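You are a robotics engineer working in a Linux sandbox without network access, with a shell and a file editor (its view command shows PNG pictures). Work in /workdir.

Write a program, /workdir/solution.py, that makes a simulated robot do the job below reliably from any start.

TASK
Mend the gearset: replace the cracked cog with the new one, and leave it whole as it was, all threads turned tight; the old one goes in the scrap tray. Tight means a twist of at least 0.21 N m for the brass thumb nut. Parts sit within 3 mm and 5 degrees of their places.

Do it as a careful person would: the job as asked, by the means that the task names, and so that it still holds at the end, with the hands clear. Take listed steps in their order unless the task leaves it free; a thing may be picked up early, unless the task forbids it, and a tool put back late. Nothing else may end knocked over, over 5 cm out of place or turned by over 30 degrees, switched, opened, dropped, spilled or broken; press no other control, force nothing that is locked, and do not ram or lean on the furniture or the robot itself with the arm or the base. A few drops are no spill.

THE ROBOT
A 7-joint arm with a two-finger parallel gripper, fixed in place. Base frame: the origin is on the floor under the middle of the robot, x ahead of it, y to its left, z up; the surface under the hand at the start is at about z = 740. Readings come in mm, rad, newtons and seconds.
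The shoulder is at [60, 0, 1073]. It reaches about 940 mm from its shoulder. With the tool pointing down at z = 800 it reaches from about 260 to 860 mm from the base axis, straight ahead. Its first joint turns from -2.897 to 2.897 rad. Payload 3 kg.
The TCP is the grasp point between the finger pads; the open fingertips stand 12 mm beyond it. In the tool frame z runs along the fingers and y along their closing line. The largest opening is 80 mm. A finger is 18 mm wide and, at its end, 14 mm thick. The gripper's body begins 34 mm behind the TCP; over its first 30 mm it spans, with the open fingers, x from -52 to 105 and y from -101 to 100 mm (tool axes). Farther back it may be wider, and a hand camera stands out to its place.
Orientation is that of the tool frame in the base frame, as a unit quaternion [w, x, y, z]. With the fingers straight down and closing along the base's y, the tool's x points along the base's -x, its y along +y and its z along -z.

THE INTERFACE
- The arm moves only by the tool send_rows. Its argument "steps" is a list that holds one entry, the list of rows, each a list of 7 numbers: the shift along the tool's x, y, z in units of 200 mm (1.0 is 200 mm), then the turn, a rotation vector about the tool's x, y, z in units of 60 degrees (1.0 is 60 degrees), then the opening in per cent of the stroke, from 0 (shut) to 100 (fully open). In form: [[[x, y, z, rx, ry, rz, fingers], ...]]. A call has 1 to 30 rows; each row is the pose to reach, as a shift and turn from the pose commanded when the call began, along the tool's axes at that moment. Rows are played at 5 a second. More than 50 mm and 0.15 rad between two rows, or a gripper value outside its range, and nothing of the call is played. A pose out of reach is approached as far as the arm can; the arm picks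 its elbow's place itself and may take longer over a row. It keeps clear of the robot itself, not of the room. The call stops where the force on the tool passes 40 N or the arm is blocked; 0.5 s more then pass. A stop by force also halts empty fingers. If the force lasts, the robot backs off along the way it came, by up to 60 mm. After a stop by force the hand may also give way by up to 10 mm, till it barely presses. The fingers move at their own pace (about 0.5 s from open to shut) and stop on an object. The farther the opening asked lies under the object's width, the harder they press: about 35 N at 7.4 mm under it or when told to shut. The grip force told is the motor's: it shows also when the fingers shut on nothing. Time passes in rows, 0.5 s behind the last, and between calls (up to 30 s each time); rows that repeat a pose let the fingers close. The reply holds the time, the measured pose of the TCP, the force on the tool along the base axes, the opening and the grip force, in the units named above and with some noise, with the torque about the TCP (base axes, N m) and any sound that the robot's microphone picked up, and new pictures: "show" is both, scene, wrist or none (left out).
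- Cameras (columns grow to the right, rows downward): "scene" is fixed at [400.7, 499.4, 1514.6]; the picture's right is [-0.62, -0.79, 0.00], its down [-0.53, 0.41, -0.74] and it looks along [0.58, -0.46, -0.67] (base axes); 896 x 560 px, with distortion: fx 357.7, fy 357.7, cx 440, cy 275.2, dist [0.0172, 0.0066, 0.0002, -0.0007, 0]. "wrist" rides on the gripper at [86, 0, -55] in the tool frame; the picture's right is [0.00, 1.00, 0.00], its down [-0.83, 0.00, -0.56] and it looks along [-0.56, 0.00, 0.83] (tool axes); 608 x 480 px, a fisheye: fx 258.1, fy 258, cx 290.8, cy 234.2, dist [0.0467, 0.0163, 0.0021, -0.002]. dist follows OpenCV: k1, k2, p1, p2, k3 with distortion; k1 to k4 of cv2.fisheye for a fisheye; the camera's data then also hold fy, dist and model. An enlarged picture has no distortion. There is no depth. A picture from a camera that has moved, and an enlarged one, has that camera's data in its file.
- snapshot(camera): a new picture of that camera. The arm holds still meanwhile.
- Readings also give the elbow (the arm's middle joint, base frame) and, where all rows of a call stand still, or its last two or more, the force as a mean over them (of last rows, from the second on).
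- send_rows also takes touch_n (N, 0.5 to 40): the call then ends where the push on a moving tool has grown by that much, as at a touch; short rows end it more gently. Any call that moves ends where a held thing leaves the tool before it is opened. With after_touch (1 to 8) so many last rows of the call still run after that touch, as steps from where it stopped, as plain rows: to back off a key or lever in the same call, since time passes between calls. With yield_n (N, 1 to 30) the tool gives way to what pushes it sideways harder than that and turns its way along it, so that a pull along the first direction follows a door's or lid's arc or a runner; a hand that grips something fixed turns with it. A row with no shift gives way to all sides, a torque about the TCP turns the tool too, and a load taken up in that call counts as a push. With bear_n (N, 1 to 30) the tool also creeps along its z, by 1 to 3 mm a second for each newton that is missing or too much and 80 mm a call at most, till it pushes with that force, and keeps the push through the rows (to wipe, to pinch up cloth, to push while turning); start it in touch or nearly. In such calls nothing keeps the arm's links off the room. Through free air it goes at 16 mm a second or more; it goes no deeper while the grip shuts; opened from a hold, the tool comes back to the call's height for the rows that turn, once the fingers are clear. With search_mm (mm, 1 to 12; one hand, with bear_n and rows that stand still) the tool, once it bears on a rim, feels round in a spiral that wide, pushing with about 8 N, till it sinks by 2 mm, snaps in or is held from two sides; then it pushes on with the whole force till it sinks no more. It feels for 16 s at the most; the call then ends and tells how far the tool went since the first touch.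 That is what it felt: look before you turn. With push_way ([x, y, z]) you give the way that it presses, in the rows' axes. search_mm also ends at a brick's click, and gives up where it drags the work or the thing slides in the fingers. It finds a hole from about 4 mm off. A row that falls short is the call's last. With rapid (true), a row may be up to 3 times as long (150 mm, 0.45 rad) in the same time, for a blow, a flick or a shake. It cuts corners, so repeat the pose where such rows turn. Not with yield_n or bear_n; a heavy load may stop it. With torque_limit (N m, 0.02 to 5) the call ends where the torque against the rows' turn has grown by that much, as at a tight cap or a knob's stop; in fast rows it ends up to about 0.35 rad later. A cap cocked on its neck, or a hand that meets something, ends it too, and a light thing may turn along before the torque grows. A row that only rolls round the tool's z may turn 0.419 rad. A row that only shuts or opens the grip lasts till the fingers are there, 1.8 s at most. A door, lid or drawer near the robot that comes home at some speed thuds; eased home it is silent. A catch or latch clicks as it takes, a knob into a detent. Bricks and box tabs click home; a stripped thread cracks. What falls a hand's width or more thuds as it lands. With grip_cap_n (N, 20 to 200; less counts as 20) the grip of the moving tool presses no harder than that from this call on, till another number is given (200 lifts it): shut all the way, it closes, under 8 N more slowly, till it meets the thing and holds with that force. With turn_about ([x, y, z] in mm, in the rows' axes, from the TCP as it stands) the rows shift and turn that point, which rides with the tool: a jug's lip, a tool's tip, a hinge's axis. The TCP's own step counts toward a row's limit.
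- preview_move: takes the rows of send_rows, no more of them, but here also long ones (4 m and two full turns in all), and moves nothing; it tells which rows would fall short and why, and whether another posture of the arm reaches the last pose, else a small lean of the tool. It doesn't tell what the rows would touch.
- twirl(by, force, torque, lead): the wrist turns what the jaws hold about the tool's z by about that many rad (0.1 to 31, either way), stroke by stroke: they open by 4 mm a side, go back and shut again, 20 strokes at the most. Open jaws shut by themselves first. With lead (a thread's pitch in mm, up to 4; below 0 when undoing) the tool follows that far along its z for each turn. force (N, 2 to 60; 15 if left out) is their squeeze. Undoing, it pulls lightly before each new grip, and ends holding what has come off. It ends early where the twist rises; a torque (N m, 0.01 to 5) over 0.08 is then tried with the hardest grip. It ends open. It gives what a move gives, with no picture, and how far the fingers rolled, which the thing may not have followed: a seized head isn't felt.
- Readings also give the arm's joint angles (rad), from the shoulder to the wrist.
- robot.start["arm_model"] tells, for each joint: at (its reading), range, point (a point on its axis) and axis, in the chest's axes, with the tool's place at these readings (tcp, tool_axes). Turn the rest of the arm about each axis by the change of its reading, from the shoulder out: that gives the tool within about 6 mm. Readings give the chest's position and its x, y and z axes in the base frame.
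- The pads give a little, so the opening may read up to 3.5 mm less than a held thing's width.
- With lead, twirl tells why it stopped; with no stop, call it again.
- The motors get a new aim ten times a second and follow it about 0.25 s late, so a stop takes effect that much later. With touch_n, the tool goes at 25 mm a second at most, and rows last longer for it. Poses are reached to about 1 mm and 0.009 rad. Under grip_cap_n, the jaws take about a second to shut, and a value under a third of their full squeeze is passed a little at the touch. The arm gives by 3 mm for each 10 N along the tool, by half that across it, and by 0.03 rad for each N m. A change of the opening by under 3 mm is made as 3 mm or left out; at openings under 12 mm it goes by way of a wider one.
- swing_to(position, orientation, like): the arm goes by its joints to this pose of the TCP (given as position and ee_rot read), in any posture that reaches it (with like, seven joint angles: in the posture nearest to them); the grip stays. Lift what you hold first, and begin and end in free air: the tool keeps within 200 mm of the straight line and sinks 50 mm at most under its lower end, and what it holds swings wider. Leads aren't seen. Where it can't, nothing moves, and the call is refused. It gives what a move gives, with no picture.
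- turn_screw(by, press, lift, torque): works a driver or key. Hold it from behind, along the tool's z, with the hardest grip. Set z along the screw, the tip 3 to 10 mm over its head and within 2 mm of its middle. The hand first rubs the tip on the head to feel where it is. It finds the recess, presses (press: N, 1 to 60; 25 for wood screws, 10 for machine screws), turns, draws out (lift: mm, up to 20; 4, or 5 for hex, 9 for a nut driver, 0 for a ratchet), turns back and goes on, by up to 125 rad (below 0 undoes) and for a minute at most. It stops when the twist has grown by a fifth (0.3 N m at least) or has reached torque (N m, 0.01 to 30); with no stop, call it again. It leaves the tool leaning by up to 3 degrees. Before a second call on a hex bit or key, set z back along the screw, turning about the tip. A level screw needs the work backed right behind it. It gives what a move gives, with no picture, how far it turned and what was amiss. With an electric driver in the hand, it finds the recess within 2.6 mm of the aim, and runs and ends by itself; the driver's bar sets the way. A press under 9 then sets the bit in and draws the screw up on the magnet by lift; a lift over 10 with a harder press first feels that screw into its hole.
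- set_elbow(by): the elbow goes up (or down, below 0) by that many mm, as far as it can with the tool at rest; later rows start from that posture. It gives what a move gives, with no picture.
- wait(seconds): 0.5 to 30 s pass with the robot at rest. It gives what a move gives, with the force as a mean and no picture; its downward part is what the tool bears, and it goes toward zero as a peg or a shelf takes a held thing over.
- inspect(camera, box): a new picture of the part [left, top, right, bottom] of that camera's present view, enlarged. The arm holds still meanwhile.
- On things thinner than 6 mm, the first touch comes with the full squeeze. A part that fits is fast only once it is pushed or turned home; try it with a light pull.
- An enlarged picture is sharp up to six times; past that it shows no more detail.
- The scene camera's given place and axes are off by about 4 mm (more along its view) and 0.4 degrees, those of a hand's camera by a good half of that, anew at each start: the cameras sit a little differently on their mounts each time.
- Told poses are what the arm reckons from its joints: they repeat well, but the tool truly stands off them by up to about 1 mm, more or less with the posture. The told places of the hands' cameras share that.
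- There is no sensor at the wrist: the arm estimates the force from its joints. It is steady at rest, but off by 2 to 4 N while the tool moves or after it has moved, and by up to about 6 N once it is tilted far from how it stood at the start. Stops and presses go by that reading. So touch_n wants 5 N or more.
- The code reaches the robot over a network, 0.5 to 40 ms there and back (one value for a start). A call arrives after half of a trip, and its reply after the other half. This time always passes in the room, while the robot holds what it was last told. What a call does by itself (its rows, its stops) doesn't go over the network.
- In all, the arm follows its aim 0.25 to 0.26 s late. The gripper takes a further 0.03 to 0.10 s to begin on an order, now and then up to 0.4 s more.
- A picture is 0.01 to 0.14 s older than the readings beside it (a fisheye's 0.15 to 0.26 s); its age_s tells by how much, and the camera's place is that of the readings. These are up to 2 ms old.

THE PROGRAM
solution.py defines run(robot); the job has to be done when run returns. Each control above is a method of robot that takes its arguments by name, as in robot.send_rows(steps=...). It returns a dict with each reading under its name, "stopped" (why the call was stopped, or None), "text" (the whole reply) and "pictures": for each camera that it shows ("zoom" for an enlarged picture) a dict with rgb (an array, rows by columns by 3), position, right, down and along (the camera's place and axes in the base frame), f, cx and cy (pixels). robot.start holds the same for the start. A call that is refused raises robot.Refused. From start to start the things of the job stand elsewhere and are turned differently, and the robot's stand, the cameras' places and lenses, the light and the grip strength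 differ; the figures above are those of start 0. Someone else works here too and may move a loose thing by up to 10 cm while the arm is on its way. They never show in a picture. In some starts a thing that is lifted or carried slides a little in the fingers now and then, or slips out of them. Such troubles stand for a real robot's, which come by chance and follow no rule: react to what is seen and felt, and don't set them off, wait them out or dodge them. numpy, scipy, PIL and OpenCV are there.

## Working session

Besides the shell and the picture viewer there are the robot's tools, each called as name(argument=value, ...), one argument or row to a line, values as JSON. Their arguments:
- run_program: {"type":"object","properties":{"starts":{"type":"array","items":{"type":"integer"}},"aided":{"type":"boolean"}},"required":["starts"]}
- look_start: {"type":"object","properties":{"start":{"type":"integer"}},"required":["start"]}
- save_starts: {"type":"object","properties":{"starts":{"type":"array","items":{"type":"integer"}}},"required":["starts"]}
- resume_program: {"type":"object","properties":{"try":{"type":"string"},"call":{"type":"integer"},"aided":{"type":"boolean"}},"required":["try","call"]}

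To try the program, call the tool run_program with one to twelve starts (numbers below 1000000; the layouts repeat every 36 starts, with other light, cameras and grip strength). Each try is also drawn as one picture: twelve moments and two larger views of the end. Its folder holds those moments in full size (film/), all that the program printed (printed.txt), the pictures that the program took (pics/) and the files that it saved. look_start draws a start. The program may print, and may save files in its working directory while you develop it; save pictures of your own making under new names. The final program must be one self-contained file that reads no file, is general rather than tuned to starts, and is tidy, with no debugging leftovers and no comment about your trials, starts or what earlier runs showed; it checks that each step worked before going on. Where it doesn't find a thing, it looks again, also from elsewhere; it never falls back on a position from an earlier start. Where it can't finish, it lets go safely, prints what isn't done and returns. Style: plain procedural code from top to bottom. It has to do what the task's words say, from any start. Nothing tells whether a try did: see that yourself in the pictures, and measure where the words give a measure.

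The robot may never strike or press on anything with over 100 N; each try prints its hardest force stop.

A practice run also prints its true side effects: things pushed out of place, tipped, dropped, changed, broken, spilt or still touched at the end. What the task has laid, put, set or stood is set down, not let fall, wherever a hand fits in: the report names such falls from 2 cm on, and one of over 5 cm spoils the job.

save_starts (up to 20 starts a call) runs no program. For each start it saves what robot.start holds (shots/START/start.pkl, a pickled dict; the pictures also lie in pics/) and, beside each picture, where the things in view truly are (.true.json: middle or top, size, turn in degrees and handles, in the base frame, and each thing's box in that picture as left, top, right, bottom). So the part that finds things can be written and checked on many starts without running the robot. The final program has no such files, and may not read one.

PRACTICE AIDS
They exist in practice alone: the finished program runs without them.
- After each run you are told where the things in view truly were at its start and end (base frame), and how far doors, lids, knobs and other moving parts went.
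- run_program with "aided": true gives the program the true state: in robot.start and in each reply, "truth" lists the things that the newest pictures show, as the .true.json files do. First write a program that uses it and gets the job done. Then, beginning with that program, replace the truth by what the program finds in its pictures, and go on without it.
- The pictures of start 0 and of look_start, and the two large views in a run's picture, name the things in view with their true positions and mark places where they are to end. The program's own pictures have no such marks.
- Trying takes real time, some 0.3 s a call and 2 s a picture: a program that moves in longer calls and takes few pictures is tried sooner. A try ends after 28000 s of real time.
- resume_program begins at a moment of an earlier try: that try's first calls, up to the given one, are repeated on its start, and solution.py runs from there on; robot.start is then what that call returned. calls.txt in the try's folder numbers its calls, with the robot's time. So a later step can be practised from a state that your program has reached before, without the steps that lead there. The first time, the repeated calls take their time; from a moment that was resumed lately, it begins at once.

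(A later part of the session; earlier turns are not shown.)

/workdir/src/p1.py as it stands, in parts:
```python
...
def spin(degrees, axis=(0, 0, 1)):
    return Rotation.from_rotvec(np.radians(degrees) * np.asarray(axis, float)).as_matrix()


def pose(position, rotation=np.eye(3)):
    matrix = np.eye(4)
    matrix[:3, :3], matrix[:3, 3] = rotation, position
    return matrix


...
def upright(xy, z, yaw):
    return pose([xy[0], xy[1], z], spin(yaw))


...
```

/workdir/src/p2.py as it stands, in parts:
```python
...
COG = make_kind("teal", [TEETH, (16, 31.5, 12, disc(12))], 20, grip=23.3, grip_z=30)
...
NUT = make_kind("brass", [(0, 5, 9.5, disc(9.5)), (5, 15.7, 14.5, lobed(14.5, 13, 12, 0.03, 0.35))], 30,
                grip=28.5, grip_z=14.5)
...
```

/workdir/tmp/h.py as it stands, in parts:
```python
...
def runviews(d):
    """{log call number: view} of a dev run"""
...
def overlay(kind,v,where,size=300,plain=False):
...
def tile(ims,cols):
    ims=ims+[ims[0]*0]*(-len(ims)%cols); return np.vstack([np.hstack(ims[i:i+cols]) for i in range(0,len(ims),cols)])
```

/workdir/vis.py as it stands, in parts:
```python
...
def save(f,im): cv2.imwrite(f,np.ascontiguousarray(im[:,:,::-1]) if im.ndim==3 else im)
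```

```bash
cd /workdir; for s in 1 8 9 17 27 3; do echo == $s; grep -E "held|PRINT" runs/015_start$s/log.txt | sed -E 's/ x1//; s/ [0-9.]+s err\[[^]]*\]//' | cut -c1-170; done
```

```text
== 1
    fit KNOB/held [-0.5  0.5 13.7] tip [-0.4  0.5] yaw-143.8 a=0.97 dyaw-0.1 tilt1 TRUE[-0.1  0.3  5.5]
    fit KNOB/held [ 0.   0.3 14.1] tip [-0.4  0.7] yaw-143.6 a=0.99 dyaw-0.2 tilt0 TRUE[ 0.1 -0.1  5.4]
#41 t236 unscrew>twirl twirl {'force': 30, 'by': -31, 'lead': -1.25} [685.  249.1 823.9  -0.4  -0.1 240.4] F [ 1.1 -0.1 -1.2] Mz-0.28 w28.8 it has come off its thread and
    fit NUT/held [-1.   0.2 16.4] tip [-0.2  0.2] yaw61.7 a=0.97 dyaw-0.3 tilt0 TRUE[-0.1  0.   7.6]
    fit NUT/held [-0.5 -0.3 16.4] tip [-0.7  0.1] yaw62.1 a=0.97 dyaw-0.2 tilt0 TRUE[ 0. -0.  7.]
#58 t451 unscrew>twirl twirl {'force': 30, 'by': -31, 'lead': -1.25} [683.9  40.3 822.6   0.2   0.1 220.4] F [ 2.7  0.2 -1.7] Mz-0.13 w28.8 it has come off its thread and
    fit NUT/held [-0.   0.1 16.1] tip [-0.9 -0.3] yaw31.2 a=0.96 dyaw1.1 tilt0 TRUE[1.3 0.2 7.3]
    fit NUT/held [ 0.5 -0.4 15.8] tip [-0.9 -0.3] yaw32.5 a=0.96 dyaw-0.9 tilt1 TRUE[ 1.2 -0.1  6.7]
    fit GUARD/held [-1.1 -0.4 22.5] tip [-0.8  0.5] yaw89.9 a=0.98 dyaw0.1 tilt0 TRUE[-0.1 -0.5  9.8]
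    fit GUARD/held [-1.5 -0.5 22.3] tip [-0.5  0.5] yaw89.9 a=0.99 dyaw0.1 tilt0 TRUE[-0.  -0.2  8.6]
    fit COG/held [-1.5 -0.2 32.9] tip [ 0.6 -0.1] yaw-2.8 a=0.95 dyaw8.1 tilt0 TRUE[-0.5 -0.2 14.8]
    fit COG/held [-1.5 -0.4 32.6] tip [-1.6 -0.2] yaw-3.7 a=0.95 dyaw9.1 tilt0 TRUE[ 0.3  0.3 14.2]
    fit COG/held [ 2.3  0.2 31.3] tip [-6. -0.] yaw-73.0 a=0.95 dyaw-9.9 tilt0 TRUE[ 2.4  0.1 14.2]
    fit COG/held [ 2.1  0.5 31.5] tip [-6.4  0.1] yaw-73.2 a=0.96 dyaw-10.0 tilt0 TRUE[ 2.4  0.6 14.5]
    fit COG/held [ 0.9 -0.2 31.2] tip [-0.6 -0. ] yaw-67.6 a=0.95 dyaw9.7 tilt0 TRUE[ 2.8 -0.5 13.5]
    fit COG/held [ 1.3 -0.3 37. ] tip [-0.3 -0. ] yaw-65.7 a=0.94 dyaw-9.3 tilt0 TRUE[ 2.8  0.1 19.2]
    fit GUARD/held [-1.9 -0.1 21. ] tip [-0.5 -0.4] yaw90.1 a=0.99 dyaw-0.1 tilt0 TRUE[-0.5 -0.1  7.1]
    fit GUARD/held [-1.7 -0.2 21. ] tip [ 0.2 -0.3] yaw90.1 a=0.97 dyaw-0.1 tilt0 TRUE[-0.6 -0.1  8. ]
    fit NUT/held [-1.6 -0.4 15.8] tip [0.1 0.3] yaw50.8 a=0.94 dyaw-0.0 tilt0 TRUE[-1.2 -0.5  7. ]
    fit NUT/held [-2.4 -0.4 16.3] tip [-0.8  0.2] yaw50.4 a=0.95 dyaw0.1 tilt0 TRUE[-0.8  0.1  6.9]
    fit NUT/held [-0.7  0.1 14.3] tip [-0.6  0.2] yaw-30.6 a=0.96 dyaw0.9 tilt0 TRUE[-0.2 -0.   5.9]
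    fit NUT/held [-2.6 -0.1 15.1] tip [-0.9  0.2] yaw-30.6 a=0.93 dyaw1.1 tilt0 TRUE[-0.2 -0.4  5.7]
    fit KNOB/held [-0.8  0.5 13.3] tip [-0.1  0.3] yaw-143.3 a=0.99 dyaw-0.3 tilt0 TRUE[-0.7 -0.5  5.2]
    fit KNOB/held [-1.2 -0.  21.4] tip [0.4 0.7] yaw-142.1 a=0.96 dyaw0.2 tilt0 TRUE[-1.1 -0.1 12.9]
PRINT The gearset is mended and the cracked cog is in the scrap tray.
== 8
    fit KNOB/held [-1.5  0.2 14.2] tip [-0.8 -0.2] yaw0.4 a=0.98 dyaw-0.2 tilt0 TRUE[0.7 0.1 5.2]
    fit KNOB/held [-1.  -0.5 14.2] tip [-0.7 -0.3] yaw1.1 a=0.99 dyaw-1.1 tilt0 TRUE[-0.1 -0.4  5.8]
#42 t252 unscrew>twirl twirl {'force': 30, 'by': -31, 'lead': -1.25} [681.3 258.2 823.   -0.1   0.2 240.1] F [-0.8  0.1 -1.2] Mz-0.19 w28.1 it has come off its thread and
    fit NUT/held [-2.5  0.4 17.2] tip [-0.5 -0.2] yaw46.1 a=0.93 dyaw-1.0 tilt0 TRUE[-0.3 -0.1  7.8]
    fit NUT/held [-2.7 -0.3 17.3] tip [-0.2 -0.2] yaw45.7 a=0.94 dyaw-0.7 tilt1 TRUE[-0.2 -0.3  8. ]
#60 t462 unscrew>twirl twirl {'force': 30, 'by': -31, 'lead': -1.25} [534.3 405.4 824.2   0.1  -0.3 261.9] F [ 1.3 -0.2 -1. ] Mz0.07 w28.0 it has come off its thread and 
    fit NUT/held [-2.4  0.1 17.8] tip [-0.   0.3] yaw74.3 a=0.94 dyaw0.6 tilt0 TRUE[ 0.5 -0.4  8. ]
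    fit NUT/held [-2.4  0.3 18.1] tip [-0.5  0.3] yaw75.5 a=0.94 dyaw0.1 tilt0 TRUE[0.3 0.3 8.1]
    fit GUARD/held [ 1.2  0.3 19.5] tip [-1.  0.] yaw-90.2 a=0.90 dyaw-0.0 tilt0 TRUE[ 0.4 -0.   8.7]
    fit GUARD/held [-0.9 -0.2 20.3] tip [-1.4  0.2] yaw-90.2 a=0.99 dyaw-0.5 tilt0 TRUE[-0.1 -0.4  8.6]
    fit COG/held [ 0.4 -0.  30.3] tip [-1.2 -0.1] yaw-101.5 a=0.97 dyaw-8.9 tilt0 TRUE[-0.1 -0.3 14. ]
    fit COG/held [-1.1 -0.1 31.5] tip [-1.7  0.1] yaw-101.0 a=0.96 dyaw-9.1 tilt0 TRUE[ 0.2 -0.  13.8]
    fit COG/held [-3.2  0.1 31.3] tip [5.2 0.1] yaw-141.7 a=0.98 dyaw9.0 tilt0 TRUE[-1.3  0.1 14.6]
    fit COG/held [-3.7 -0.7 31.1] tip [4.9 0. ] yaw-142.1 a=0.98 dyaw-10.0 tilt0 TRUE[-1.9  0.2 14.6]
    fit COG/held [ 1.1 -0.5 29.8] tip [-0.8  0.1] yaw-142.2 a=0.99 dyaw9.7 tilt0 TRUE[ 0.5  0.  13.7]
    fit COG/held [ 1.7 -0.5 30.2] tip [-2.1 -0.1] yaw-142.5 a=0.97 dyaw9.5 tilt0 TRUE[ 1.3 -0.3 14.3]
    fit GUARD/held [-0.2  0.1 20.8] tip [-0.8  0. ] yaw-90.1 a=0.99 dyaw-0.1 tilt0 TRUE[ 0.7 -0.5  8.3]
    fit GUARD/held [-0.1  0.1 23.9] tip [-0.7  0.1] yaw-90.1 a=0.99 dyaw-1.9 tilt0 TRUE[ 0.5  0.2 11.6]
    fit NUT/held [-0.7 -0.1 14.6] tip [-1.6 -0. ] yaw-89.2 a=0.95 dyaw-0.9 tilt0 TRUE[-0.1 -0.1  6.3]
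    fit NUT/held [-0.9 -0.  14.9] tip [-2.7 -0. ] yaw-89.0 a=0.96 dyaw-1.1 tilt0 TRUE[0.  0.7 6.5]
PRINT Again: the nut is not down tight.
    fit NUT/held [-2.  -0.4 14.7] tip [-1.2 -0.1] yaw-11.2 a=0.95 dyaw1.1 tilt0 TRUE[-0.5  0.3  5.8]
    fit NUT/held [-3.1 -0.7 15.1] tip [-1.8 -0.2] yaw-12.0 a=0.94 dyaw2.0 tilt0 TRUE[-0.9 -0.5  6.2]
    fit KNOB/held [-1.1 -0.5 13.9] tip [-0.5  0.4] yaw-0.5 a=0.99 dyaw0.1 tilt0 TRUE[ 0.1 -0.1  5.2]
    fit KNOB/held [-1.4  0.1 14.1] tip [-0.5  0.2] yaw-0.4 a=0.99 dyaw-0.1 tilt0 TRUE[0.2 0.2 4.9]
PRINT The gearset is mended and the cracked cog is in the scrap tray.
== 9
    fit KNOB/held [-1.1  0.1 13.7] tip [-0.5 -0.2] yaw-143.8 a=0.99 dyaw-0.0 tilt0 TRUE[-0.5  0.2  5.5]
    fit KNOB/held [-0.9  0.3 13.8] tip [-0.3 -0.3] yaw-144.3 a=1.00 dyaw-0.0 tilt0 TRUE[0.2 0.1 5.6]
#41 t249 unscrew>twirl twirl {'force': 30, 'by': -31, 'lead': -1.25} [273.8 766.7 822.9   0.   -0.2 271. ] F [ 1.5 -0.4 -1.8] Mz-0.08 w28.1 it has come off its thread and
    fit NUT/held [-2.7 -0.7 16.5] tip [-0.3  0.2] yaw105.1 a=0.93 dyaw-0.1 tilt0 TRUE[-0.6 -0.8  7.7]
    fit NUT/held [-2.4 -0.7 16.4] tip [0.3 0.3] yaw106.5 a=0.94 dyaw-1.1 tilt0 TRUE[-0.6 -0.1  7.7]
#58 t449 unscrew>twirl twirl {'force': 30, 'by': -31, 'lead': -1.25} [419.8 619.7 821.1  -0.1   0.1 270.7] F [ 0.7 -0.2 -1.5] Mz-0.08 w28.1 it has come off its thread and
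    fit NUT/held [-2.7 -0.5 15. ] tip [ 0.4 -0.1] yaw103.8 a=0.92 dyaw-0.1 tilt0 TRUE[ 0.4 -0.8  5.8]
    fit NUT/held [-1.6 -0.9 14.2] tip [-0.4 -0.1] yaw102.4 a=0.95 dyaw1.5 tilt0 TRUE[-0.4  0.1  5.3]
    fit GUARD/held [-2.4 -0.8 21.5] tip [-0.7 -0.1] yaw90.0 a=0.99 dyaw0.2 tilt0 TRUE[-1.   0.   8.8]
    fit GUARD/held [-2.4 -1.2 21.3] tip [-1.1 -0.1] yaw90.0 a=0.99 dyaw-0.3 tilt0 TRUE[-0.9  0.1  8.1]
    fit COG/held [-1.5 -0.7 31.5] tip [0.3 0.1] yaw50.5 a=0.89 dyaw9.6 tilt0 TRUE[-0.7 -0.2 14.1]
    fit COG/held [-2.  -0.8 31.6] tip [-1.6  0.1] yaw50.0 a=0.95 dyaw9.8 tilt8 TRUE[-0.6 -0.7 13.6]
    fit COG/held [ 0.5 -1.  30.8] tip [-1.8 -0.1] yaw105.2 a=0.97 dyaw9.9 tilt0 TRUE[ 0.8 -0.3 13.9]
    fit COG/held [ 1.8 -1.  30.5] tip [-2.4 -0.1] yaw104.9 a=0.98 dyaw-9.6 tilt0 TRUE[ 0.9  0.1 14.2]
    fit GUARD/held [-1.7 -1.  21.6] tip [-0.9  0.4] yaw90.3 a=0.99 dyaw-0.1 tilt0 TRUE[-0.3 -0.4  8.1]
    fit GUARD/held [-1.6 -1.1 21.9] tip [-0.8  0.4] yaw90.3 a=0.98 dyaw0.4 tilt0 TRUE[ 0.4 -0.5  8.7]
    fit NUT/held [-1.5 -1.1 15.2] tip [ 0.1 -0. ] yaw91.3 a=0.95 dyaw-1.1 tilt0 TRUE[-0.5 -0.4  6.7]
    fit NUT/held [-2.  -0.9 15. ] tip [-0.5 -0. ] yaw90.3 a=0.97 dyaw0.1 tilt0 TRUE[-0.7 -0.3  6.6]
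    fit NUT/held [-2.4  0.2 14.9] tip [-0.6  0.1] yaw-100.5 a=0.92 dyaw-0.3 tilt0 TRUE[ 0.2 -0.7  6.1]
    fit NUT/held [-2.5 -0.2 15.1] tip [-0.6  0. ] yaw-102.4 a=0.95 dyaw1.5 tilt0 TRUE[ 0.1 -0.7  6.6]
    fit KNOB/held [-0.8  0.1 13.4] tip [0.1 0.1] yaw-144.5 a=0.99 dyaw-0.2 tilt0 TRUE[ 0.6 -0.1  5.4]
#171 t931 hover_over>travel 16  [495.3 513.1 844.7   0.1   0.2  -9.8] F [ 0.7 -0.7  0.1] Mz-0.17 w0.0 stopped in row 4: the held thing left the tool; the commanded pose i
PRINT Again: the knob left the fingers.
    fit KNOB/held [ 1.   0.4 13.3] tip [ 0.1 -0.2] yaw-143.6 a=0.99 dyaw-0.8 tilt0 TRUE[ 2.3 -0.4  5.5]
    fit KNOB/held [ 0.6  0.3 13.5] tip [ 0.1 -0.2] yaw-144.3 a=0.99 dyaw-0.2 tilt0 TRUE[1.4 0.4 5.2]
PRINT The gearset is mended and the cracked cog is in the scrap tray.
== 17
    fit KNOB/held [-1.5 -1.  14.4] tip [-0.8  0.1] yaw-143.5 a=0.99 dyaw-0.4 tilt0 TRUE[-1.6  0.1  5.4]
    fit KNOB/held [-1.5 -0.9 14.5] tip [ 0.2 -0.3] yaw-144.1 a=0.97 dyaw0.2 tilt0 TRUE[-1.  -0.7  5.6]
#41 t263 unscrew>twirl twirl {'force': 30, 'by': -31, 'lead': -1.25} [308.2 730.9 828.    0.3   0.  279.8] F [ 0.3  0.4 -1.7] Mz0.05 w27.9 it has come off its thread and 
    fit NUT/held [-2.  -0.7 20.5] tip [-0.8 -0. ] yaw105.3 a=0.97 dyaw-0.5 tilt0 TRUE[ 0.1 -0.2 11.7]
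    fit NUT/held [-2.1 -0.2 20.4] tip [-0.9 -0.1] yaw105.0 a=0.97 dyaw-0.3 tilt1 TRUE[-0.2 -0.1 12.2]
#58 t461 unscrew>twirl twirl {'force': 30, 'by': -31, 'lead': -1.25} [455.5 583.3 827.8   0.    0.2 269.6] F [-0.7  0.8 -2.4] Mz0.06 w27.9 it has come off its thread and 
    fit NUT/held [-1.4 -0.7 21.2] tip [-1.2 -0.2] yaw75.6 a=0.97 dyaw0.0 tilt0 TRUE[-0.4  0.3 12.5]
    fit NUT/held [-1.3 -0.2 21.1] tip [-0.8 -0.1] yaw75.2 a=0.98 dyaw0.4 tilt1 TRUE[ 0.1  0.5 13.7]
    fit GUARD/held [-1.2 -0.5 20.7] tip [-0.4  0.2] yaw89.9 a=0.98 dyaw0.2 tilt0 TRUE[0.9 0.6 8. ]
    fit GUARD/held [-1.5 -0.3 20.6] tip [-0.6  0.2] yaw89.9 a=0.99 dyaw0.3 tilt0 TRUE[0.5 0.2 9. ]
    fit COG/held [-2.2 -0.1 32.3] tip [0.7 0.3] yaw40.1 a=0.95 dyaw7.7 tilt0 TRUE[ 1.1  0.3 14.2]
    fit COG/held [-1.1 -0.1 32.1] tip [-1.2  0.3] yaw37.9 a=0.96 dyaw9.3 tilt0 TRUE[ 1.6 -0.7 13.2]
PRINT Again: the fingers did not get round the new cog.
PRINT Stopped: the hand cannot get at the new cog. Not done: fit the new cog; put the guard back; tighten the first nut; tighten the second nut; press the knob on.
== 27
    fit KNOB/held [-1.2 -0.1 14.6] tip [-1.2  0. ] yaw-144.0 a=0.99 dyaw-0.2 tilt0 TRUE[ 0.  -0.4  5.8]
    fit KNOB/held [-0.9  0.3 13.9] tip [-1.1 -0. ] yaw-144.1 a=0.99 dyaw-0.3 tilt0 TRUE[-0.8  0.   5.5]
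#41 t235 unscrew>twirl twirl {'force': 30, 'by': -31, 'lead': -1.25} [272.6 766.7 822.9   0.   -0.3 270.2] F [-0.7  0.1 -2. ] Mz0.08 w28.1 it has come off its thread and 
    fit NUT/held [-2.8  0.8 16.4] tip [-0.6  0.4] yaw75.6 a=0.94 dyaw-0.5 tilt0 TRUE[-0.7  0.5  7.8]
    fit NUT/held [-3.1  0.5 16.8] tip [-0.3  0.4] yaw75.4 a=0.94 dyaw-0.5 tilt1 TRUE[-0.6  0.9  7.2]
#58 t446 unscrew>twirl twirl {'force': 30, 'by': -31, 'lead': -1.25} [419.4 619.1 823.6  -0.1  -0.4 270.6] F [ 0.2  1.5 -1.1] Mz0.16 w28.3 it has come off its thread and 
    fit NUT/held [-1.5  0.4 16.7] tip [-0.9  0.4] yaw102.0 a=0.96 dyaw-1.4 tilt0 TRUE[-0.1  0.5  8.4]
    fit NUT/held [-2.2 -0.6 17.2] tip [-1.   0.3] yaw106.1 a=0.93 dyaw1.3 tilt1 TRUE[0.3 0.3 7.7]
    fit GUARD/held [-1.9  0.5 21.3] tip [-0.4  0.1] yaw90.1 a=0.98 dyaw0.2 tilt0 TRUE[0.3 0.5 9.2]
    fit GUARD/held [-2.2  0.2 21.3] tip [-0.7  0.2] yaw90.1 a=0.99 dyaw0.3 tilt0 TRUE[-0.1  0.5  8.7]
    fit COG/held [-0.6  0.7 30.3] tip [ 0.2 -0. ] yaw49.3 a=0.86 dyaw-9.2 tilt0 TRUE[ 0.8  0.6 14.1]
    fit COG/held [-1.1  0.5 32.7] tip [-1.6  0.2] yaw55.6 a=0.95 dyaw-6.8 tilt0 TRUE[ 0.8  1.  16.1]
    fit COG/held [-5.3  0.2 31.1] tip [4.8 0.1] yaw79.8 a=0.98 dyaw-9.6 tilt0 TRUE[-2.  -0.2 14.6]
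    fit COG/held [-4.9  0.2 31.3] tip [4.  0.2] yaw79.7 a=0.98 dyaw-8.9 tilt0 TRUE[-1.8  0.  14.3]
    fit COG/held [-0.2  0.3 30.6] tip [-1.6  0.2] yaw80.0 a=0.98 dyaw-9.4 tilt0 TRUE[ 0.6  0.3 14.3]
    fit COG/held [ 0.2  0.2 30.5] tip [-2.7  0.6] yaw80.1 a=0.98 dyaw9.6 tilt0 TRUE[ 0.2 -0.1 13.9]
    fit GUARD/held [-1.4  0.2 22.1] tip [-0.7 -0.2] yaw89.7 a=0.99 dyaw-0.6 tilt0 TRUE[0.4 0.3 9. ]
    fit GUARD/held [-1.5  0.6 22. ] tip [-0.6 -0. ] yaw89.7 a=0.97 dyaw-0.7 tilt0 TRUE[0.6 1.  9.3]
    fit NUT/held [-1.1 -0.5 15.2] tip [-0.7 -0.1] yaw-161.7 a=0.95 dyaw0.8 tilt0 TRUE[ 0.1 -0.9  6.8]
    fit NUT/held [-2.3 -0.4 15.8] tip [-0.6 -0.2] yaw-162.0 a=0.95 dyaw0.8 tilt0 TRUE[-0.1  0.2  6.5]
    fit NUT/held [-0.8 -0.3 14.7] tip [-1.2  0.2] yaw-18.7 a=0.96 dyaw-0.8 tilt0 TRUE[ 0.5 -0.5  6.3]
    fit NUT/held [-2.4  0.2 15.7] tip [-1.1  0.2] yaw-18.4 a=0.95 dyaw-0.7 tilt0 TRUE[-0.4  0.2  6.3]
    fit KNOB/held [ 0.5 -0.1 13.9] tip [-0.6  0. ] yaw-143.3 a=0.99 dyaw-0.2 tilt0 TRUE[1.8 0.2 5.6]
    fit KNOB/held [ 0.6  0.1 13.8] tip [-0.8  0.2] yaw-143.3 a=0.99 dyaw-0.4 tilt0 TRUE[0.8 0.1 5.2]
PRINT The gearset is mended and the cracked cog is in the scrap tray.
== 3
    fit KNOB/held [-1.1  0.5 13.5] tip [-1.3 -0.1] yaw-143.7 a=0.99 dyaw-0.1 tilt0 TRUE[1.  1.  4.9]
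    fit KNOB/held [-1.2  0.7 13.7] tip [-0.9 -0.6] yaw-143.6 a=0.97 dyaw0.5 tilt0 TRUE[0.9 0.5 4.9]
#41 t238 unscrew>twirl twirl {'force': 30, 'by': -31, 'lead': -1.25} [685.4 248.5 820.8  -0.1   0.1 241.6] F [-0.1  0.5 -2.6] Mz-0.15 w28.1 it has come off its thread and
    fit NUT/held [-3.2  0.5 15.1] tip [-0.5  0. ] yaw75.1 a=0.95 dyaw0.5 tilt0 TRUE[ 0.3 -0.5  4.6]
#45 t244 hover_over>travel 14  [607.6 361.1 822.3   0.    0.5 180. ] F [-0.6  0.3  0.2] Mz-0.10 w0.0 stopped in row 12: the held thing left the tool; the commanded pose i
PRINT Again: the nut left the fingers.
PRINT Stopped: the hand cannot get at the nut. Not done: undo the first nut; undo the second nut; lift off the guard; tell which cog is cracked; put the cracked cog in th
```

```bash
cd /workdir; tail -42 runs/015_start3/log.txt | cut -c1-200; echo; tail -32 runs/015_start17/log.txt | cut -c1-200
```

```text
#41 t238 unscrew>twirl twirl {'force': 30, 'by': -31, 'lead': -1.25} [685.4 248.5 820.8  -0.1   0.1 241.6] F [-0.1  0.5 -2.6] Mz-0.15 w28.1 it has come off its thread and is still held fingers rolled:
#42 t239 hold>set_fingers 1  [685.3 248.5 820.6  -0.1   0.1 241.6] F [-0.1  0.6 -2.5] Mz-0.15 w28.0 
#43 snapshot
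    fit NUT/held x1 [-3.2  0.5 15.1] tip [-0.5  0. ] yaw75.1 a=0.95 0.9s err[-0.9 -3.6 -2.5] dyaw0.5 tilt0 TRUE[ 0.3 -0.5  4.6]
#44 t242 take_off>unscrew 5 {'touch_n': 12} [685.7 247.9 841.   -0.1   0.2 241.6] F [ 1.5 -0.1 -1.7] Mz-0.10 w28.0 
#45 t244 hover_over>travel 14  [607.6 361.1 822.3   0.    0.5 180. ] F [-0.6  0.3  0.2] Mz-0.10 w0.0 stopped in row 12: the held thing left the tool; the commanded pose is now the measured on
PRINT Again: the nut left the fingers.
#46 t245 back_off>set_fingers 1  [607.6 361.  822.3   0.    0.5 180. ] F [-0.5  0.1  0.1] Mz-0.11 w12.0 
#47 t246 back_off 3  [607.6 361.2 876.3   0.1   0.5 180. ] F [-0.1  0.1 -2.2] Mz-0.02 w12.0 
#48 t252 views_round>travel 22  [605.5 360.3 909.9  -0.2   0.3  35.3] F [ 0.4  0.2 -0.6] Mz-0.06 w80.0 
#49 t254 views_round>travel 11  [604.  360.9 909.6   0.1  -0.2 -26.2] F [ 0.1  0.4 -0.2] Mz0.11 w80.0 
#50 snapshot
#51 t259 views_round>travel 21  [605.  360.7 910.4   0.   -0.2  93.3] F [-0.3  0.7 -0.9] Mz-0.10 w80.0 
#52 snapshot
    fit NUT x2 [599.6 362.  741.4] tip [0. 0.] yaw-75.1 a=0.68 0.7s err[-0.4  0.  -5.6] dyaw-14.1 tilt90
#53 t265 views_round>travel 22  [598.5 362.3 859.8   0.2   0.2 -26. ] F [ 0.9 -0.3  0. ] Mz0.08 w80.0 
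#54 snapshot
#55 t270 views_round>travel 21  [599.7 361.8 860.3  -0.    0.2  93.8] F [ 0.5 -0.4  0.4] Mz-0.02 w80.0 
#56 snapshot
    fit NUT x2 [598.3 366.1 745.6] tip [  6.1 -25.9] yaw-89.5 a=0.75 1.4s err[-0.9  0.5 -2.3] dyaw1.5 tilt90
    fit NUT x2 [597.9 366.8 747.3] tip [  4.4 -29.5] yaw-66.3 a=0.75 1.4s err[-1.5  0.7 -0.8] dyaw-5.3 tilt90
    fit NUT x2 [594.1 363.6 747.7] tip [ 33.3 -14.4] yaw-81.2 a=0.77 1.2s err[-1.2 -0.4 -1.2] dyaw9.8 tilt90
    fit NUT x2 [593.7 360.2 748.5] tip [38.3  5.9] yaw-82.3 a=0.76 1.3s err[-1.  -1.  -0.6] dyaw8.7 tilt90
    fit NUT x2 [602.1 358.2 747.1] tip [-22.5  21.9] yaw-92.7 a=0.76 1.4s err[-1.  -0.8 -1.2] dyaw-1.7 tilt90
    fit NUT x2 [605.1 358.2 749.7] tip [-39.3  22.7] yaw-94.2 a=0.78 1.3s err[-0.4 -0.6 -0.4] dyaw-3.2 tilt90
    fit NUT x2 [606.9 359.8 750.5] tip [-49.1  13.9] yaw-91.9 a=0.81 1.3s err[ 0.  -0.3 -0.8] dyaw-0.9 tilt90
    fit NUT x2 [598.8 366.8 747.1] tip [  3.4 -30.5] yaw-95.8 a=0.76 1.3s err[-0.8  0.6 -1.2] dyaw-4.8 tilt90
    fit NUT x2 [591.3 366.1 750.2] tip [ 47.1 -24.2] yaw-87.2 a=0.80 1.2s err[-2.1  0.8 -1.8] dyaw3.8 tilt90
    fit NUT x2 [593.3 359.3 749.1] tip [41.1 11.4] yaw-73.9 a=0.75 1.3s err[-1.  -1.1 -0.6] dyaw-12.9 tilt90
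    fit NUT x2 [599.  353.2 748.3] tip [-0.5 49.8] yaw-59.8 a=0.76 1.2s err[-1.1 -1.9 -2.8] dyaw1.2 tilt90
    fit NUT x2 [606.2 358.9 752.3] tip [-48.9  20.3] yaw-96.6 a=0.83 1.3s err[-0.6 -0.3  0.4] dyaw-5.6 tilt90
    fit NUT x2 [606.8 364.1 752.9] tip [-54.1  -9.4] yaw-68.3 a=0.79 1.3s err[-0.7  0.8  0.2] dyaw-7.3 tilt90
    fit NUT x2 [599.8 370.3 755.3] tip [  2.2 -56.1] yaw39.8 a=0.74 1.3s err[ 0.1  0.5 -1.2] dyaw10.8 tilt90
    fit NUT x2 [591.7 366.3 753.4] tip [ 49.6 -28.7] yaw-121.5 a=0.83 1.3s err[-1.4  0.3 -1.7] dyaw-0.5 tilt90
    fit NUT x2 [591.3 357.  756.6] tip [49.5 26.6] yaw-57.2 a=0.74 1.3s err[-1.8 -1.3  0. ] dyaw3.8 tilt90
    fit NUT x2 [598.5 353.2 753.1] tip [-1.1 56.4] yaw-122.5 a=0.72 1.2s err[-1.7 -1.  -0.5] dyaw-1.5 tilt90
    fit NUT x2 [607.  357.1 754.4] tip [-49.5  28.6] yaw-115.5 a=0.88 1.2s err[ 0.1 -0.9 -0. ] dyaw5.5 tilt90
    fit NUT x2 [605.8 366.4 753. ] tip [-49.4 -24.5] yaw-66.8 a=0.74 1.2s err[-1.1  1.   0.2] dyaw-5.8 tilt90
    fit NUT x2 [601.9 355.9 761.6] tip [-14.4  33.4] yaw57.8 a=0.76 1.4s err[-0.1 -1.4  0.5] dyaw-1.2 tilt90
PRINT Stopped: the hand cannot get at the nut. Not done: undo the first nut; undo the second nut; lift off the guard; tell which cog is cracked; put the cracked cog in the scrap tray; fit the new cog;
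#57 t296 back_off>set_fingers 1  [599.7 361.7 860.3  -0.    0.2  93.8] F [ 0.5 -0.4  0.2] Mz-0.01 w80.0 
#58 t297 give_up>back_off 2  [600.3 361.7 875.9  -0.    0.2  93.7] F [ 0.8  0.2 -0.7] Mz-0.14 w80.0 

#169 t907 views_round>travel 17  [ 67.5 770.4 909.5   0.1   0.   29.2] F [-0.2  1.9 -1.5] Mz-0.01 w79.7 
#170 snapshot
#171 t912 views_round>travel 21  [ 67.7 769.9 909.9   0.1  -0.1 149.3] F [ 0.2  0.3 -0.7] Mz0.18 w79.7 
#172 snapshot
    fit COG x2 [ 69.1 846.3 738.1] tip [0. 0.] yaw-53.9 a=0.85 0.8s err[ 0.1  0.3 -1.9] dyaw-8.9 tilt0
#173 t917 views_round>travel 22  [ 68.5 770.1 860.4  -0.1   0.1  29.5] F [ 0.   1.6 -1.5] Mz0.20 w79.7 
#174 snapshot
#175 t922 views_round>travel 21  [ 68.  769.8 859.9   0.1  -0.1 149.4] F [ 0.1  1.4 -1.2] Mz0.06 w79.7 
#176 snapshot
    fit COG x2 [ 68.9 845.  738. ] tip [1.  2.1] yaw-54.5 a=0.84 1.7s err[ 0.2 -0.4 -2. ] dyaw-9.5 tilt0
    fit COG x2 [ 69.6 849.5 739.9] tip [ -2.9 -20.1] yaw-44.2 a=0.80 1.5s err[-0.2 -2.1 -1.2] dyaw0.8 tilt0
    fit COG x2 [ 65.4 849.3 738.4] tip [ 19.3 -16.8] yaw-54.0 a=0.80 1.6s err[ 1.8 -1.4 -3.3] dyaw-9.0 tilt0
    fit COG x2 [ 65.1 843.9 737. ] tip [18.4 13.5] yaw-65.1 a=0.81 1.5s err[ 1.2  1.7 -4.3] dyaw-0.1 tilt0
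    fit COG x2 [ 68.9 837.8 740.6] tip [ 1.1 27.9] yaw-60.4 a=0.82 1.5s err[ 0.2 -0.4 -1.4] dyaw4.6 tilt0
    fit COG x2 [ 71.9 843.9 736.6] tip [-15.6  12.3] yaw-60.6 a=0.82 1.6s err[-1.4  1.3 -4.4] dyaw4.4 tilt0
    fit COG x2 [ 71.7 849.2 738.4] tip [-11. -15.] yaw-52.1 a=0.80 1.7s err[-0.4 -1.  -2.5] dyaw-7.1 tilt0
    fit COG x2 [ 68.9 854.2 743.9] tip [  2.3 -51.3] yaw-42.7 a=0.81 1.6s err[ 0.5 -6.2 -5. ] dyaw2.3 tilt0
    fit COG x2 [ 60.4 852.9 739. ] tip [ 40.6 -25.4] yaw-59.4 a=0.79 1.6s err[ 2.8 -0.2 -8.3] dyaw5.6 tilt0
    fit COG x2 [ 58.8 838.6 744.8] tip [42.9 24.8] yaw-62.0 a=0.79 1.4s err[ 1.8 -0.5 -3.2] dyaw3.0 tilt0
    fit COG x2 [ 66.9 831.9 746.6] tip [ 0.1 49.9] yaw-47.3 a=0.84 1.3s err[-2.  -0.2 -1.6] dyaw-2.3 tilt0
    fit COG x2 [ 78.8 838.6 743.8] tip [-42.9  24.7] yaw-63.8 a=0.78 1.4s err[-2.2 -0.5 -4.2] dyaw1.2 tilt0
    fit COG x2 [ 78.1 852.4 739.1] tip [-40.8 -25.1] yaw-50.7 a=0.78 1.6s err[-2.3 -0.6 -8.2] dyaw-5.7 tilt0
    fit COG x2 [ 69.8 860.4 750.3] tip [  0.  -57.3] yaw1.5 a=0.70 1.6s err[ 0.8 -1.6 -6.2] dyaw6.5 tilt0
    fit COG x2 [ 55.2 853.4 749.1] tip [ 49.6 -28.7] yaw-121.9 a=0.74 1.4s err[ 0.  -0.6 -7.2] dyaw3.1 tilt0
    fit COG x2 [ 56.9 836.3 752.7] tip [49.6 28.6] yaw-60.0 a=0.78 1.5s err[ 1.7 -1.7 -3.3] dyaw5.0 tilt0
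    fit COG x2 [ 69.  833.2 749.6] tip [-0.1 57.2] yaw5.7 a=0.80 1.6s err[-0.   3.1 -7.3] dyaw-9.3 tilt0
    fit COG x2 [ 81.6 836.5 752.7] tip [-49.6  28.7] yaw-121.5 a=0.76 1.4s err[-1.3 -1.5 -3.5] dyaw3.5 tilt0
    fit COG x2 [ 82.4 854.1 749.1] tip [-49.6 -28.6] yaw-60.0 a=0.74 1.5s err[-0.5  0.1 -7.3] dyaw5.0 tilt0
    fit COG x2 [ 68.9 847.4 763.4] tip [  1.6 -13.2] yaw62.8 a=0.77 1.7s err[ 0.4 -2.3 -8.2] dyaw7.8 tilt0
PRINT Stopped: the hand cannot get at the new cog. Not done: fit the new cog; put the guard back; tighten the first nut; tighten the second nut; press the knob on.
#177 t953 back_off>set_fingers 1  [ 68.  769.8 859.9   0.1  -0.1 149.4] F [ 0.   1.4 -1.3] Mz0.10 w79.7 
#178 t954 give_up>back_off 2  [ 68.2 769.6 875.9  -0.1  -0.2 149.4] F [ 0.   1.3 -0.5] Mz0.08 w79.7 
```

```bash
cd /workdir; grep -n "" runs/015_start17/log.txt | sed -n '44,56p' | cut -c1-190; echo; n=$(grep -n "PRINT Again" runs/015_start17/log.txt | cut -d: -f1); grep -v "fit COG x2" runs/015_start17/log.txt | awk '/#108 /,/#135 /' | cut -c1-230;  echo; n=$(grep -n "PRINT Again" runs/015_start8/log.txt | cut -d: -f1); sed -n "$((n-16)),$((n+26))p" runs/015_start8/log.txt | cut -c1-210
```

```text
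44:#37 t130 unscrew>twirl twirl {'force': 30, 'by': -31, 'lead': -1.25} [308.3 730.3 814.8   0.8   0.2 280. ] F [ 0.1  1.2 -1.1] Mz0.14 w44.6  fingers rolled: -17.104
45:#38 t131 unscrew>twirl 2  [307.  729.8 814.8   0.1   0.1 279.9] F [ 0.1  1.1 -1.6] Mz0.08 w41.5 
46:#39 t203 unscrew>twirl twirl {'force': 30, 'by': -31, 'lead': -1.25} [308.1 731.2 819.    0.5  -0.1 280.1] F [ 0.4  0.4 -1. ] Mz0.05 w44.0  fingers rolled: -15.708
47:#40 t204 unscrew>twirl 2  [306.8 730.1 819.2  -0.    0.2 280.1] F [ 0.2  0.8 -1.5] Mz-0.03 w44.0 
48:#41 t263 unscrew>twirl twirl {'force': 30, 'by': -31, 'lead': -1.25} [308.2 730.9 828.    0.3   0.  279.8] F [ 0.3  0.4 -1.7] Mz0.05 w27.9 it has come off its thread and is still held fin
49:#42 t263 hold>set_fingers 1  [308.2 730.9 827.7   0.3   0.  279.8] F [ 0.2  0.5 -1.7] Mz0.03 w27.9 
50:#43 snapshot
51:    fit NUT/held x1 [-2.  -0.7 20.5] tip [-0.8 -0. ] yaw105.3 a=0.97 0.9s err[-0.1 -2.2 -0.8] dyaw-0.5 tilt0 TRUE[ 0.1 -0.2 11.7]
52:#44 t266 take_off>unscrew 5 {'touch_n': 12} [308.2 730.9 847.8   0.3   0.  279.7] F [ 0.9  1.6 -1.7] Mz0.04 w27.9 
53:#45 t269 hover_over>travel 12  [156.3 713.3 795.2  -0.6   0.6 240.8] F [ 0.4  0.9 -0.9] Mz-0.05 w27.9 
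54:#46 snapshot
55:    fit NUT/held x1 [-2.1 -0.2 20.4] tip [-0.9 -0.1] yaw105.0 a=0.97 1.0s err[-1.1 -1.7 -0.1] dyaw-0.3 tilt1 TRUE[-0.2 -0.1 12.2]
56:#47 t273 stand>lower 11 {'touch_n': 6} [156.3 715.  759.9  -0.7   0.3 240.3] F [0.5 0.9 0. ] Mz0.07 w27.9 stopped in row 11: the force on the tool changed by as much as was asked; the com

#108 snapshot
#109 t588 views_round>travel 21  [ 68.  769.7 910.5   0.3  -0.1 149.6] F [ 0.1  1.8 -0.7] Mz0.06 w79.7 
#110 snapshot
#111 t594 views_round>travel 22  [ 67.6 770.  859.5  -0.1  -0.3  29.3] F [ 0.   1.4 -0.1] Mz0.05 w79.7 
#112 snapshot
#113 t598 views_round>travel 21  [ 68.6 769.7 859.6  -0.3   0.3 149.1] F [-0.5  1.2 -0.9] Mz-0.03 w79.7 
#114 snapshot
#115 t631 reach_for>travel 10  [ 68.3 845.3 824.2  17.5   5.  105.8] F [ 0.2  2.2 -0.4] Mz0.14 w39.7 
#116 snapshot
    fit COG x1 [ 69.9 842.1 740. ] tip [0. 0.] yaw-54.4 a=0.63 0.7s err[ 0.9 -3.9  0. ] dyaw-9.4 tilt0
    fit COG x1 [ 72.6 836.1 740. ] tip [0. 0.] yaw-57.5 a=0.57 0.7s err[ 3.6 -9.9  0. ] dyaw7.5 tilt0
#117 t637 views_round>travel 17  [ 67.4 769.9 909.2  -0.1  -0.1  29.2] F [ 0.   1.3 -0.9] Mz0.08 w79.7 
#118 snapshot
#119 t642 views_round>travel 21  [ 68.7 770.4 910.1   0.2  -0.1 149.6] F [-0.4  1.6 -0.3] Mz0.07 w79.7 
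#120 snapshot
#121 t647 views_round>travel 22  [ 67.5 769.3 860.1   0.   -0.   29.5] F [-1.1  0.8 -0.5] Mz0.07 w79.7 
#122 snapshot
#123 t652 views_round>travel 21  [ 67.7 770.3 860.1  -0.3  -0.  149.1] F [-1.1  0.7 -1.1] Mz-0.02 w79.7 
#124 snapshot
#125 t685 reach_for>travel 10  [ 68.9 845.3 822.8  17.4   5.1 105.9] F [ 0.6  2.4 -0.5] Mz0.21 w39.7 
#126 snapshot
    fit COG x1 [ 69.4 845.4 740. ] tip [0. 0.] yaw-55.7 a=0.68 0.6s err[ 0.4 -0.6  0. ] dyaw9.3 tilt0
    fit COG x1 [ 71.8 840.3 740. ] tip [0. 0.] yaw-58.4 a=0.60 0.7s err[ 2.8 -5.7  0. ] dyaw6.6 tilt0
#127 t690 views_round>travel 17  [ 67.7 769.9 910.   -0.    0.1  29.3] F [-1.3  2.1 -2.2] Mz0.17 w79.7 
#128 snapshot
#129 t695 views_round>travel 21  [ 68.1 769.6 909.9  -0.   -0.1 149.4] F [-0.3  1.3 -0.8] Mz0.09 w79.7 
#130 snapshot
#131 t701 views_round>travel 22  [ 67.3 770.1 859.8   0.1  -0.1  29.5] F [-0.9  1.  -2. ] Mz0.10 w79.7 
#132 snapshot
#133 t706 views_round>travel 21  [ 68.7 769.6 860.3   0.    0.1 149.1] F [ 0.1  1.5 -1.8] Mz0.12 w79.7 
#134 snapshot
#135 t739 reach_for>travel 10  [ 68.4 845.3 822.5  17.3   4.9 105.8] F [ 0.6  2.4 -0.4] Mz0.26 w39.7 

    fit NUT/held x1 [-0.9 -0.  14.9] tip [-2.7 -0. ] yaw-89.0 a=0.96 1.0s err[ 1.5 -0.4 -0.4] dyaw-1.1 tilt0 TRUE[0.  0.7 6.5]
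#154 t626 screw_on>bring_to 2  [682.2 258.4 822.9   0.   -0.1  15.4] F [0.6 1.3 0.5] Mz-0.04 w28.6 
#155 t627 bring_to>lower 5 {'touch_n': 7} [681.9 258.4 816.7   0.   -0.1  15.4] F [-0.4  0.9  2.4] Mz0.06 w28.6 stopped in row 3: the force on the tool changed by as much as was asked; the commanded pos
#156 t691 screw_on>twirl twirl {'force': 30, 'by': 31, 'lead': 1.25, 'torque': 0.35} [ 681.7  258.6  813.5   -0.3    0.  -104.8] F [ 0.5 -0.2  2. ] Mz-0.13 w44.9  fingers rolled: 17.802
#157 t692 screw_on>twirl 2  [ 682.   258.4  813.7   -0.3    0.  -104.8] F [ 1.1 -0.3  1.1] Mz-0.18 w41.9 
#158 t753 screw_on>twirl twirl {'force': 30, 'by': 31, 'lead': 1.25, 'torque': 0.35} [ 681.8  259.   811.4   -0.    -0.2 -105.1] F [0.8 0.6 1.6] Mz-0.02 w44.9  fingers rolled: 15.708
#159 t754 screw_on>twirl 2  [ 682.4  258.   811.5   -0.    -0.2 -105.1] F [ 1.4 -0.2  0.6] Mz-0.02 w41.9 
#160 t820 screw_on>twirl twirl {'force': 30, 'by': 31, 'lead': 1.25, 'torque': 0.35} [681.6 257.9 811.1   0.2   0.2 127. ] F [ 0.7 -1.8  1.6] Mz-0.15 w45.1  fingers rolled: 9.233
#161 t821 screw_on>twirl 2  [682.5 258.6 811.2  -0.3  -0.1 127. ] F [1.7 0.1 0.6] Mz-0.12 w42.1 
#162 t880 screw_on>twirl twirl {'force': 30, 'by': 31, 'lead': 1.25, 'torque': 0.35} [ 682.1  259.   813.4   -0.3   -0.1 -132.5] F [0.7 0.4 0.7] Mz-0.02 w43.7  fingers rolled: 5.079
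#163 t881 screw_on>twirl 2  [ 682.4  258.4  813.9    0.1    0.  -132.5] F [ 0.7 -1.   1.6] Mz-0.04 w43.7 
#164 t944 screw_on>twirl twirl {'force': 30, 'by': 31, 'lead': 1.25, 'torque': 0.35} [ 681.5  257.6  815.4   -0.2    0.1 -116.7] F [ 1.2 -0.8  0.8] Mz0.05 w45.0  fingers rolled: 12.235
#165 t945 screw_on>twirl 2  [ 681.9  259.   815.1   -0.2    0.1 -116.7] F [ 1.7 -0.5  1.1] Mz0.13 w42.0 
#166 t946 screw_on 3  [ 681.8  258.1  865.1   -0.1    0.1 -116.7] F [ 0.1 -0.2  0.2] Mz-0.13 w42.0 
#167 snapshot
    fit NUT x1 [681.9 258.3 795.1] tip [0. 0.] yaw139.0 a=0.96 0.9s err[-0.1 -0.7  0.1] dyaw0.0 tilt0
PRINT Again: the nut is not down tight.
#168 t948 back_off>set_fingers 1  [ 681.9  258.3  865.2   -0.1   -0.1 -116.7] F [ 0.2 -0.1  0.2] Mz-0.12 w54.0 
#169 t949 back_off 2  [ 681.7  258.6  876.    -0.1   -0.1 -116.7] F [ 1.2 -0.2  0.3] Mz-0.02 w54.0 
#170 t954 reach_for>travel 22  [682.  258.3 875.8  -0.2  -0.3  27.9] F [ 1.2 -0.7  1.2] Mz0.04 w44.0 
#171 t956 reach_for>travel 11  [682.9 258.4 859.6   0.    0.2  89.9] F [ 0.6 -0.5  1.2] Mz0.09 w44.0 
#172 t957 screw_on>reach_for 2  [681.7 257.7 834.5   0.    0.2  89.9] F [0.9 0.3 1.2] Mz0.10 w44.0 
#173 t959 reach_for>lower 7 {'touch_n': 7} [682.1 258.7 810.   -0.    0.2  90.4] F [1.4 0.3 1.2] Mz0.17 w44.0 
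#174 t1034 screw_on>twirl twirl {'force': 30, 'by': 31, 'lead': 1.25, 'torque': 0.35} [682.3 259.1 811.4   0.1  -0.3 212.5] F [0.8 0.  1.9] Mz0.02 w44.2 the twist at the wrist rose to the torque asked for finge
#175 t1035 screw_on>twirl 2  [682.5 258.2 811.2  -0.1   0.2 212.5] F [-0.4 -0.9  2.1] Mz-0.09 w44.2 
#176 t1036 screw_on 3  [681.8 258.2 861.4  -0.1   0.2 212.4] F [ 1.3 -0.7  0.8] Mz-0.06 w44.2 
#177 snapshot
    fit NUT x1 [682.  258.3 794.1] tip [0. 0.] yaw138.1 a=0.96 0.8s err[ 0.  -0.7 -0.9] dyaw0.1 tilt0
#178 t1041 reach_for>travel 18  [275.6 586.4 803.3  -0.   -0.1 139.6] F [-0.6  0.   0.7] Mz0.13 w44.2 
#179 snapshot
    fit NUT x1 [276.9 588.9 740. ] tip [0. 0.] yaw-31.1 a=0.98 0.7s err[0.9 0.9 0. ] dyaw-0.1 tilt0
#180 t1043 take>reach_for 2  [276.5 589.  779.5  -0.   -0.1 138.6] F [ 0.6 -0.7  1.4] Mz0.05 w44.2 
#181 t1044 reach_for>lower 7 {'touch_n': 7} [277.5 588.9 753.9  -0.   -0.1 138.6] F [0.3 0.2 2.3] Mz0.20 w44.2 
#182 t1046 hold>set_fingers 1  [277.5 588.9 753.8  -0.   -0.1 138.9] F [-0.2 -0.1  2.1] Mz0.16 w28.2 
#183 snapshot
    fit NUT/held x1 [-2.  -0.4 14.7] tip [-1.2 -0.1] yaw-11.2 a=0.95 0.9s err[-0.8  1.6 -0.9] dyaw1.1 tilt0 TRUE[-0.5  0.3  5.8]
#184 t1048 take>lift 4  [276.9 589.  774.2  -0.   -0.1 139. ] F [1.  0.4 0.1] Mz0.08 w28.2 
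#185 t1052 hover_over>travel 18  [535.6 404.1 832.2   0.   -0.   94.9] F [0.6 0.1 0. ] Mz0.02 w28.2 
#186 snapshot
    fit NUT/held x1 [-3.1 -0.7 15.1] tip [-1.8 -0.2] yaw-12.0 a=0.94 0.9s err[ 0.   2.5 -0.9] dyaw2.0 tilt0 TRUE[-0.9 -0.5  6.2]
#187 t1054 screw_on>bring_to 2  [535.1 405.4 822.1   0.   -0.   94.9] F [ 0.7 -0.6  1.3] Mz0.24 w28.2 
#188 t1055 bring_to>lower 5 {'touch_n': 7} [534.8 404.9 816.4   0.   -0.   94.9] F [ 0.2 -1.1  1.1] Mz-0.05 w28.0 stopped in row 3: the force on the tool changed by as much as was asked; the commanded pos
#189 t1118 screw_on>twirl twirl {'force': 30, 'by': 31, 'lead': 1.25, 'torque': 0.35} [534.7 406.  813.7   0.5  -0.  -95.7] F [ 0.5 -1.   1.9] Mz0.11 w44.2  fingers rolled: 19.024
```

```bash
cd /workdir; cat > tmp/t4.py <<'EOF'
exec(open('/workdir/tmp/h.py').read())
V,idx=runviews('015_start17')
ims=[]
p=upright((69,846),740,-54.5)
for n in (112,114,116): v=V(n); ims+=[overlay(COG,v,p,330)]
ims.append(cv2.resize(V(116).rgb,(330,330)))
V,idx=runviews('015_start3')
p=pose([607,357.1,754.4],spin(-90,spin(60)[:,0]))
for n in (50,52,54,56): v=V(n); ims+=[overlay(NUT,v,p,330,True)]
save('/workdir/tmp/o.png',tile(ims,4))
EOF
python3 tmp/t4.py; awk '/#11[0-9] /,/#14[0-9] /' runs/015_start1/log.txt | sed -n '1,60p' | cut -c1-200 | grep -A22 "37\. \]"
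```

```text
    fit COG/held x1 [ 1.3 -0.3 37. ] tip [-0.3 -0. ] yaw-65.7 a=0.94 0.7s err[-1.3  0.9 -1.8] dyaw-9.3 tilt0 TRUE[ 2.8  0.1 19.2]
#118 t547 put_on>bring_to 2  [640.7 144.  824.6  -0.1  -0.1 162.2] F [2.8 0.3 0.5] Mz-0.01 w22.3 
#119 t549 bring_to>lower 10 {'touch_n': 7} [640.3 145.  806.5  -0.1  -0.1 162.2] F [ 2.1 -0.1  1.2] Mz0.01 w22.3 stopped in row 6: the force on the tool changed by as much as was asked; the commanded 
#120 t553 put_on>work_down 20 {'bear_n': 8} [640.1 145.2 796.8  -0.   -0.1 162.3] F [-2.3  1.7  3.6] Mz0.11 w22.3 
#121 t555 work_down>lower 3 {'touch_n': 8} [639.7 145.3 788.9   0.    0.1 162.2] F [-2.3  0.9  1.4] Mz0.03 w22.3 stopped in row 3: the force on the tool changed by as much as was asked; the commanded 
#122 t556 let_go>set_fingers 1  [639.7 145.2 788.8   0.   -0.  162.2] F [ 2.6  0.1 -0.1] Mz0.02 w37.4 
#123 t557 put_on>let_go 3  [640.7 144.5 838.2   0.   -0.  162.2] F [ 2.1 -0.6 -0.5] Mz-0.14 w37.4 
#124 snapshot
    fit COG x1 [641.3 145.1 752.9] tip [0. 0.] yaw-12.5 a=0.92 0.7s err[ 0.3  1.1 -1.1] dyaw-9.5 tilt0
#125 t560 reach_for>travel 9  [429.7 160.6 810.5  -0.1  -0.1 180. ] F [ 2.7 -0.1 -0.2] Mz0.16 w53.6 
#126 snapshot
    fit GUARD x1 [429.8 161.  740. ] tip [0. 0.] yaw-90.1 a=0.93 0.3s err[0.8 0.  0.5] dyaw-0.1 tilt0
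    ears -90.07 -> -90.06 True
#127 t562 take>reach_for 2  [430.1 161.4 785.3  -0.1  -0.1 180. ] F [3.6 0.  0.2] Mz-0.20 w53.6 
#128 t564 reach_for>lower 7 {'touch_n': 7} [429.6 161.  759.1   0.5   0.1 180. ] F [ 3.3 -0.6  0.1] Mz0.02 w53.6 
#129 t565 hold>set_fingers 1  [429.5 160.9 759.1   0.3   0.1 180. ] F [ 3.6  0.2 -0.6] Mz-0.02 w37.8 
#130 snapshot
    fit GUARD/held x1 [-1.9 -0.1 21. ] tip [-0.5 -0.4] yaw90.1 a=0.99 0.3s err[-1.5  0.2 -2.4] dyaw-0.1 tilt0 TRUE[-0.5 -0.1  7.1]
#131 t567 take>lift 4  [429.3 160.4 779.1   0.3   0.1 180. ] F [ 3.4 -0.1 -3.9] Mz-0.21 w37.8 
#132 t571 hover_over>travel 17  [685.6 144.9 864.    0.3   0.1 180. ] F [ 1.1 -0.9 -2.4] Mz-0.15 w37.8 
#133 snapshot
    fit GUARD/held x1 [-1.7 -0.2 21. ] tip [ 0.2 -0.3] yaw90.1 a=0.97 0.3s err[-1.1  0.2 -1.5] dyaw-0.1 tilt0 TRUE[-0.6 -0.1  8. ]
#134 t572 put_on>bring_to 2  [685.5 144.9 854.6   0.3   0.1 180. ] F [ 2.7 -1.6 -2.3] Mz0.03 w37.8 
```

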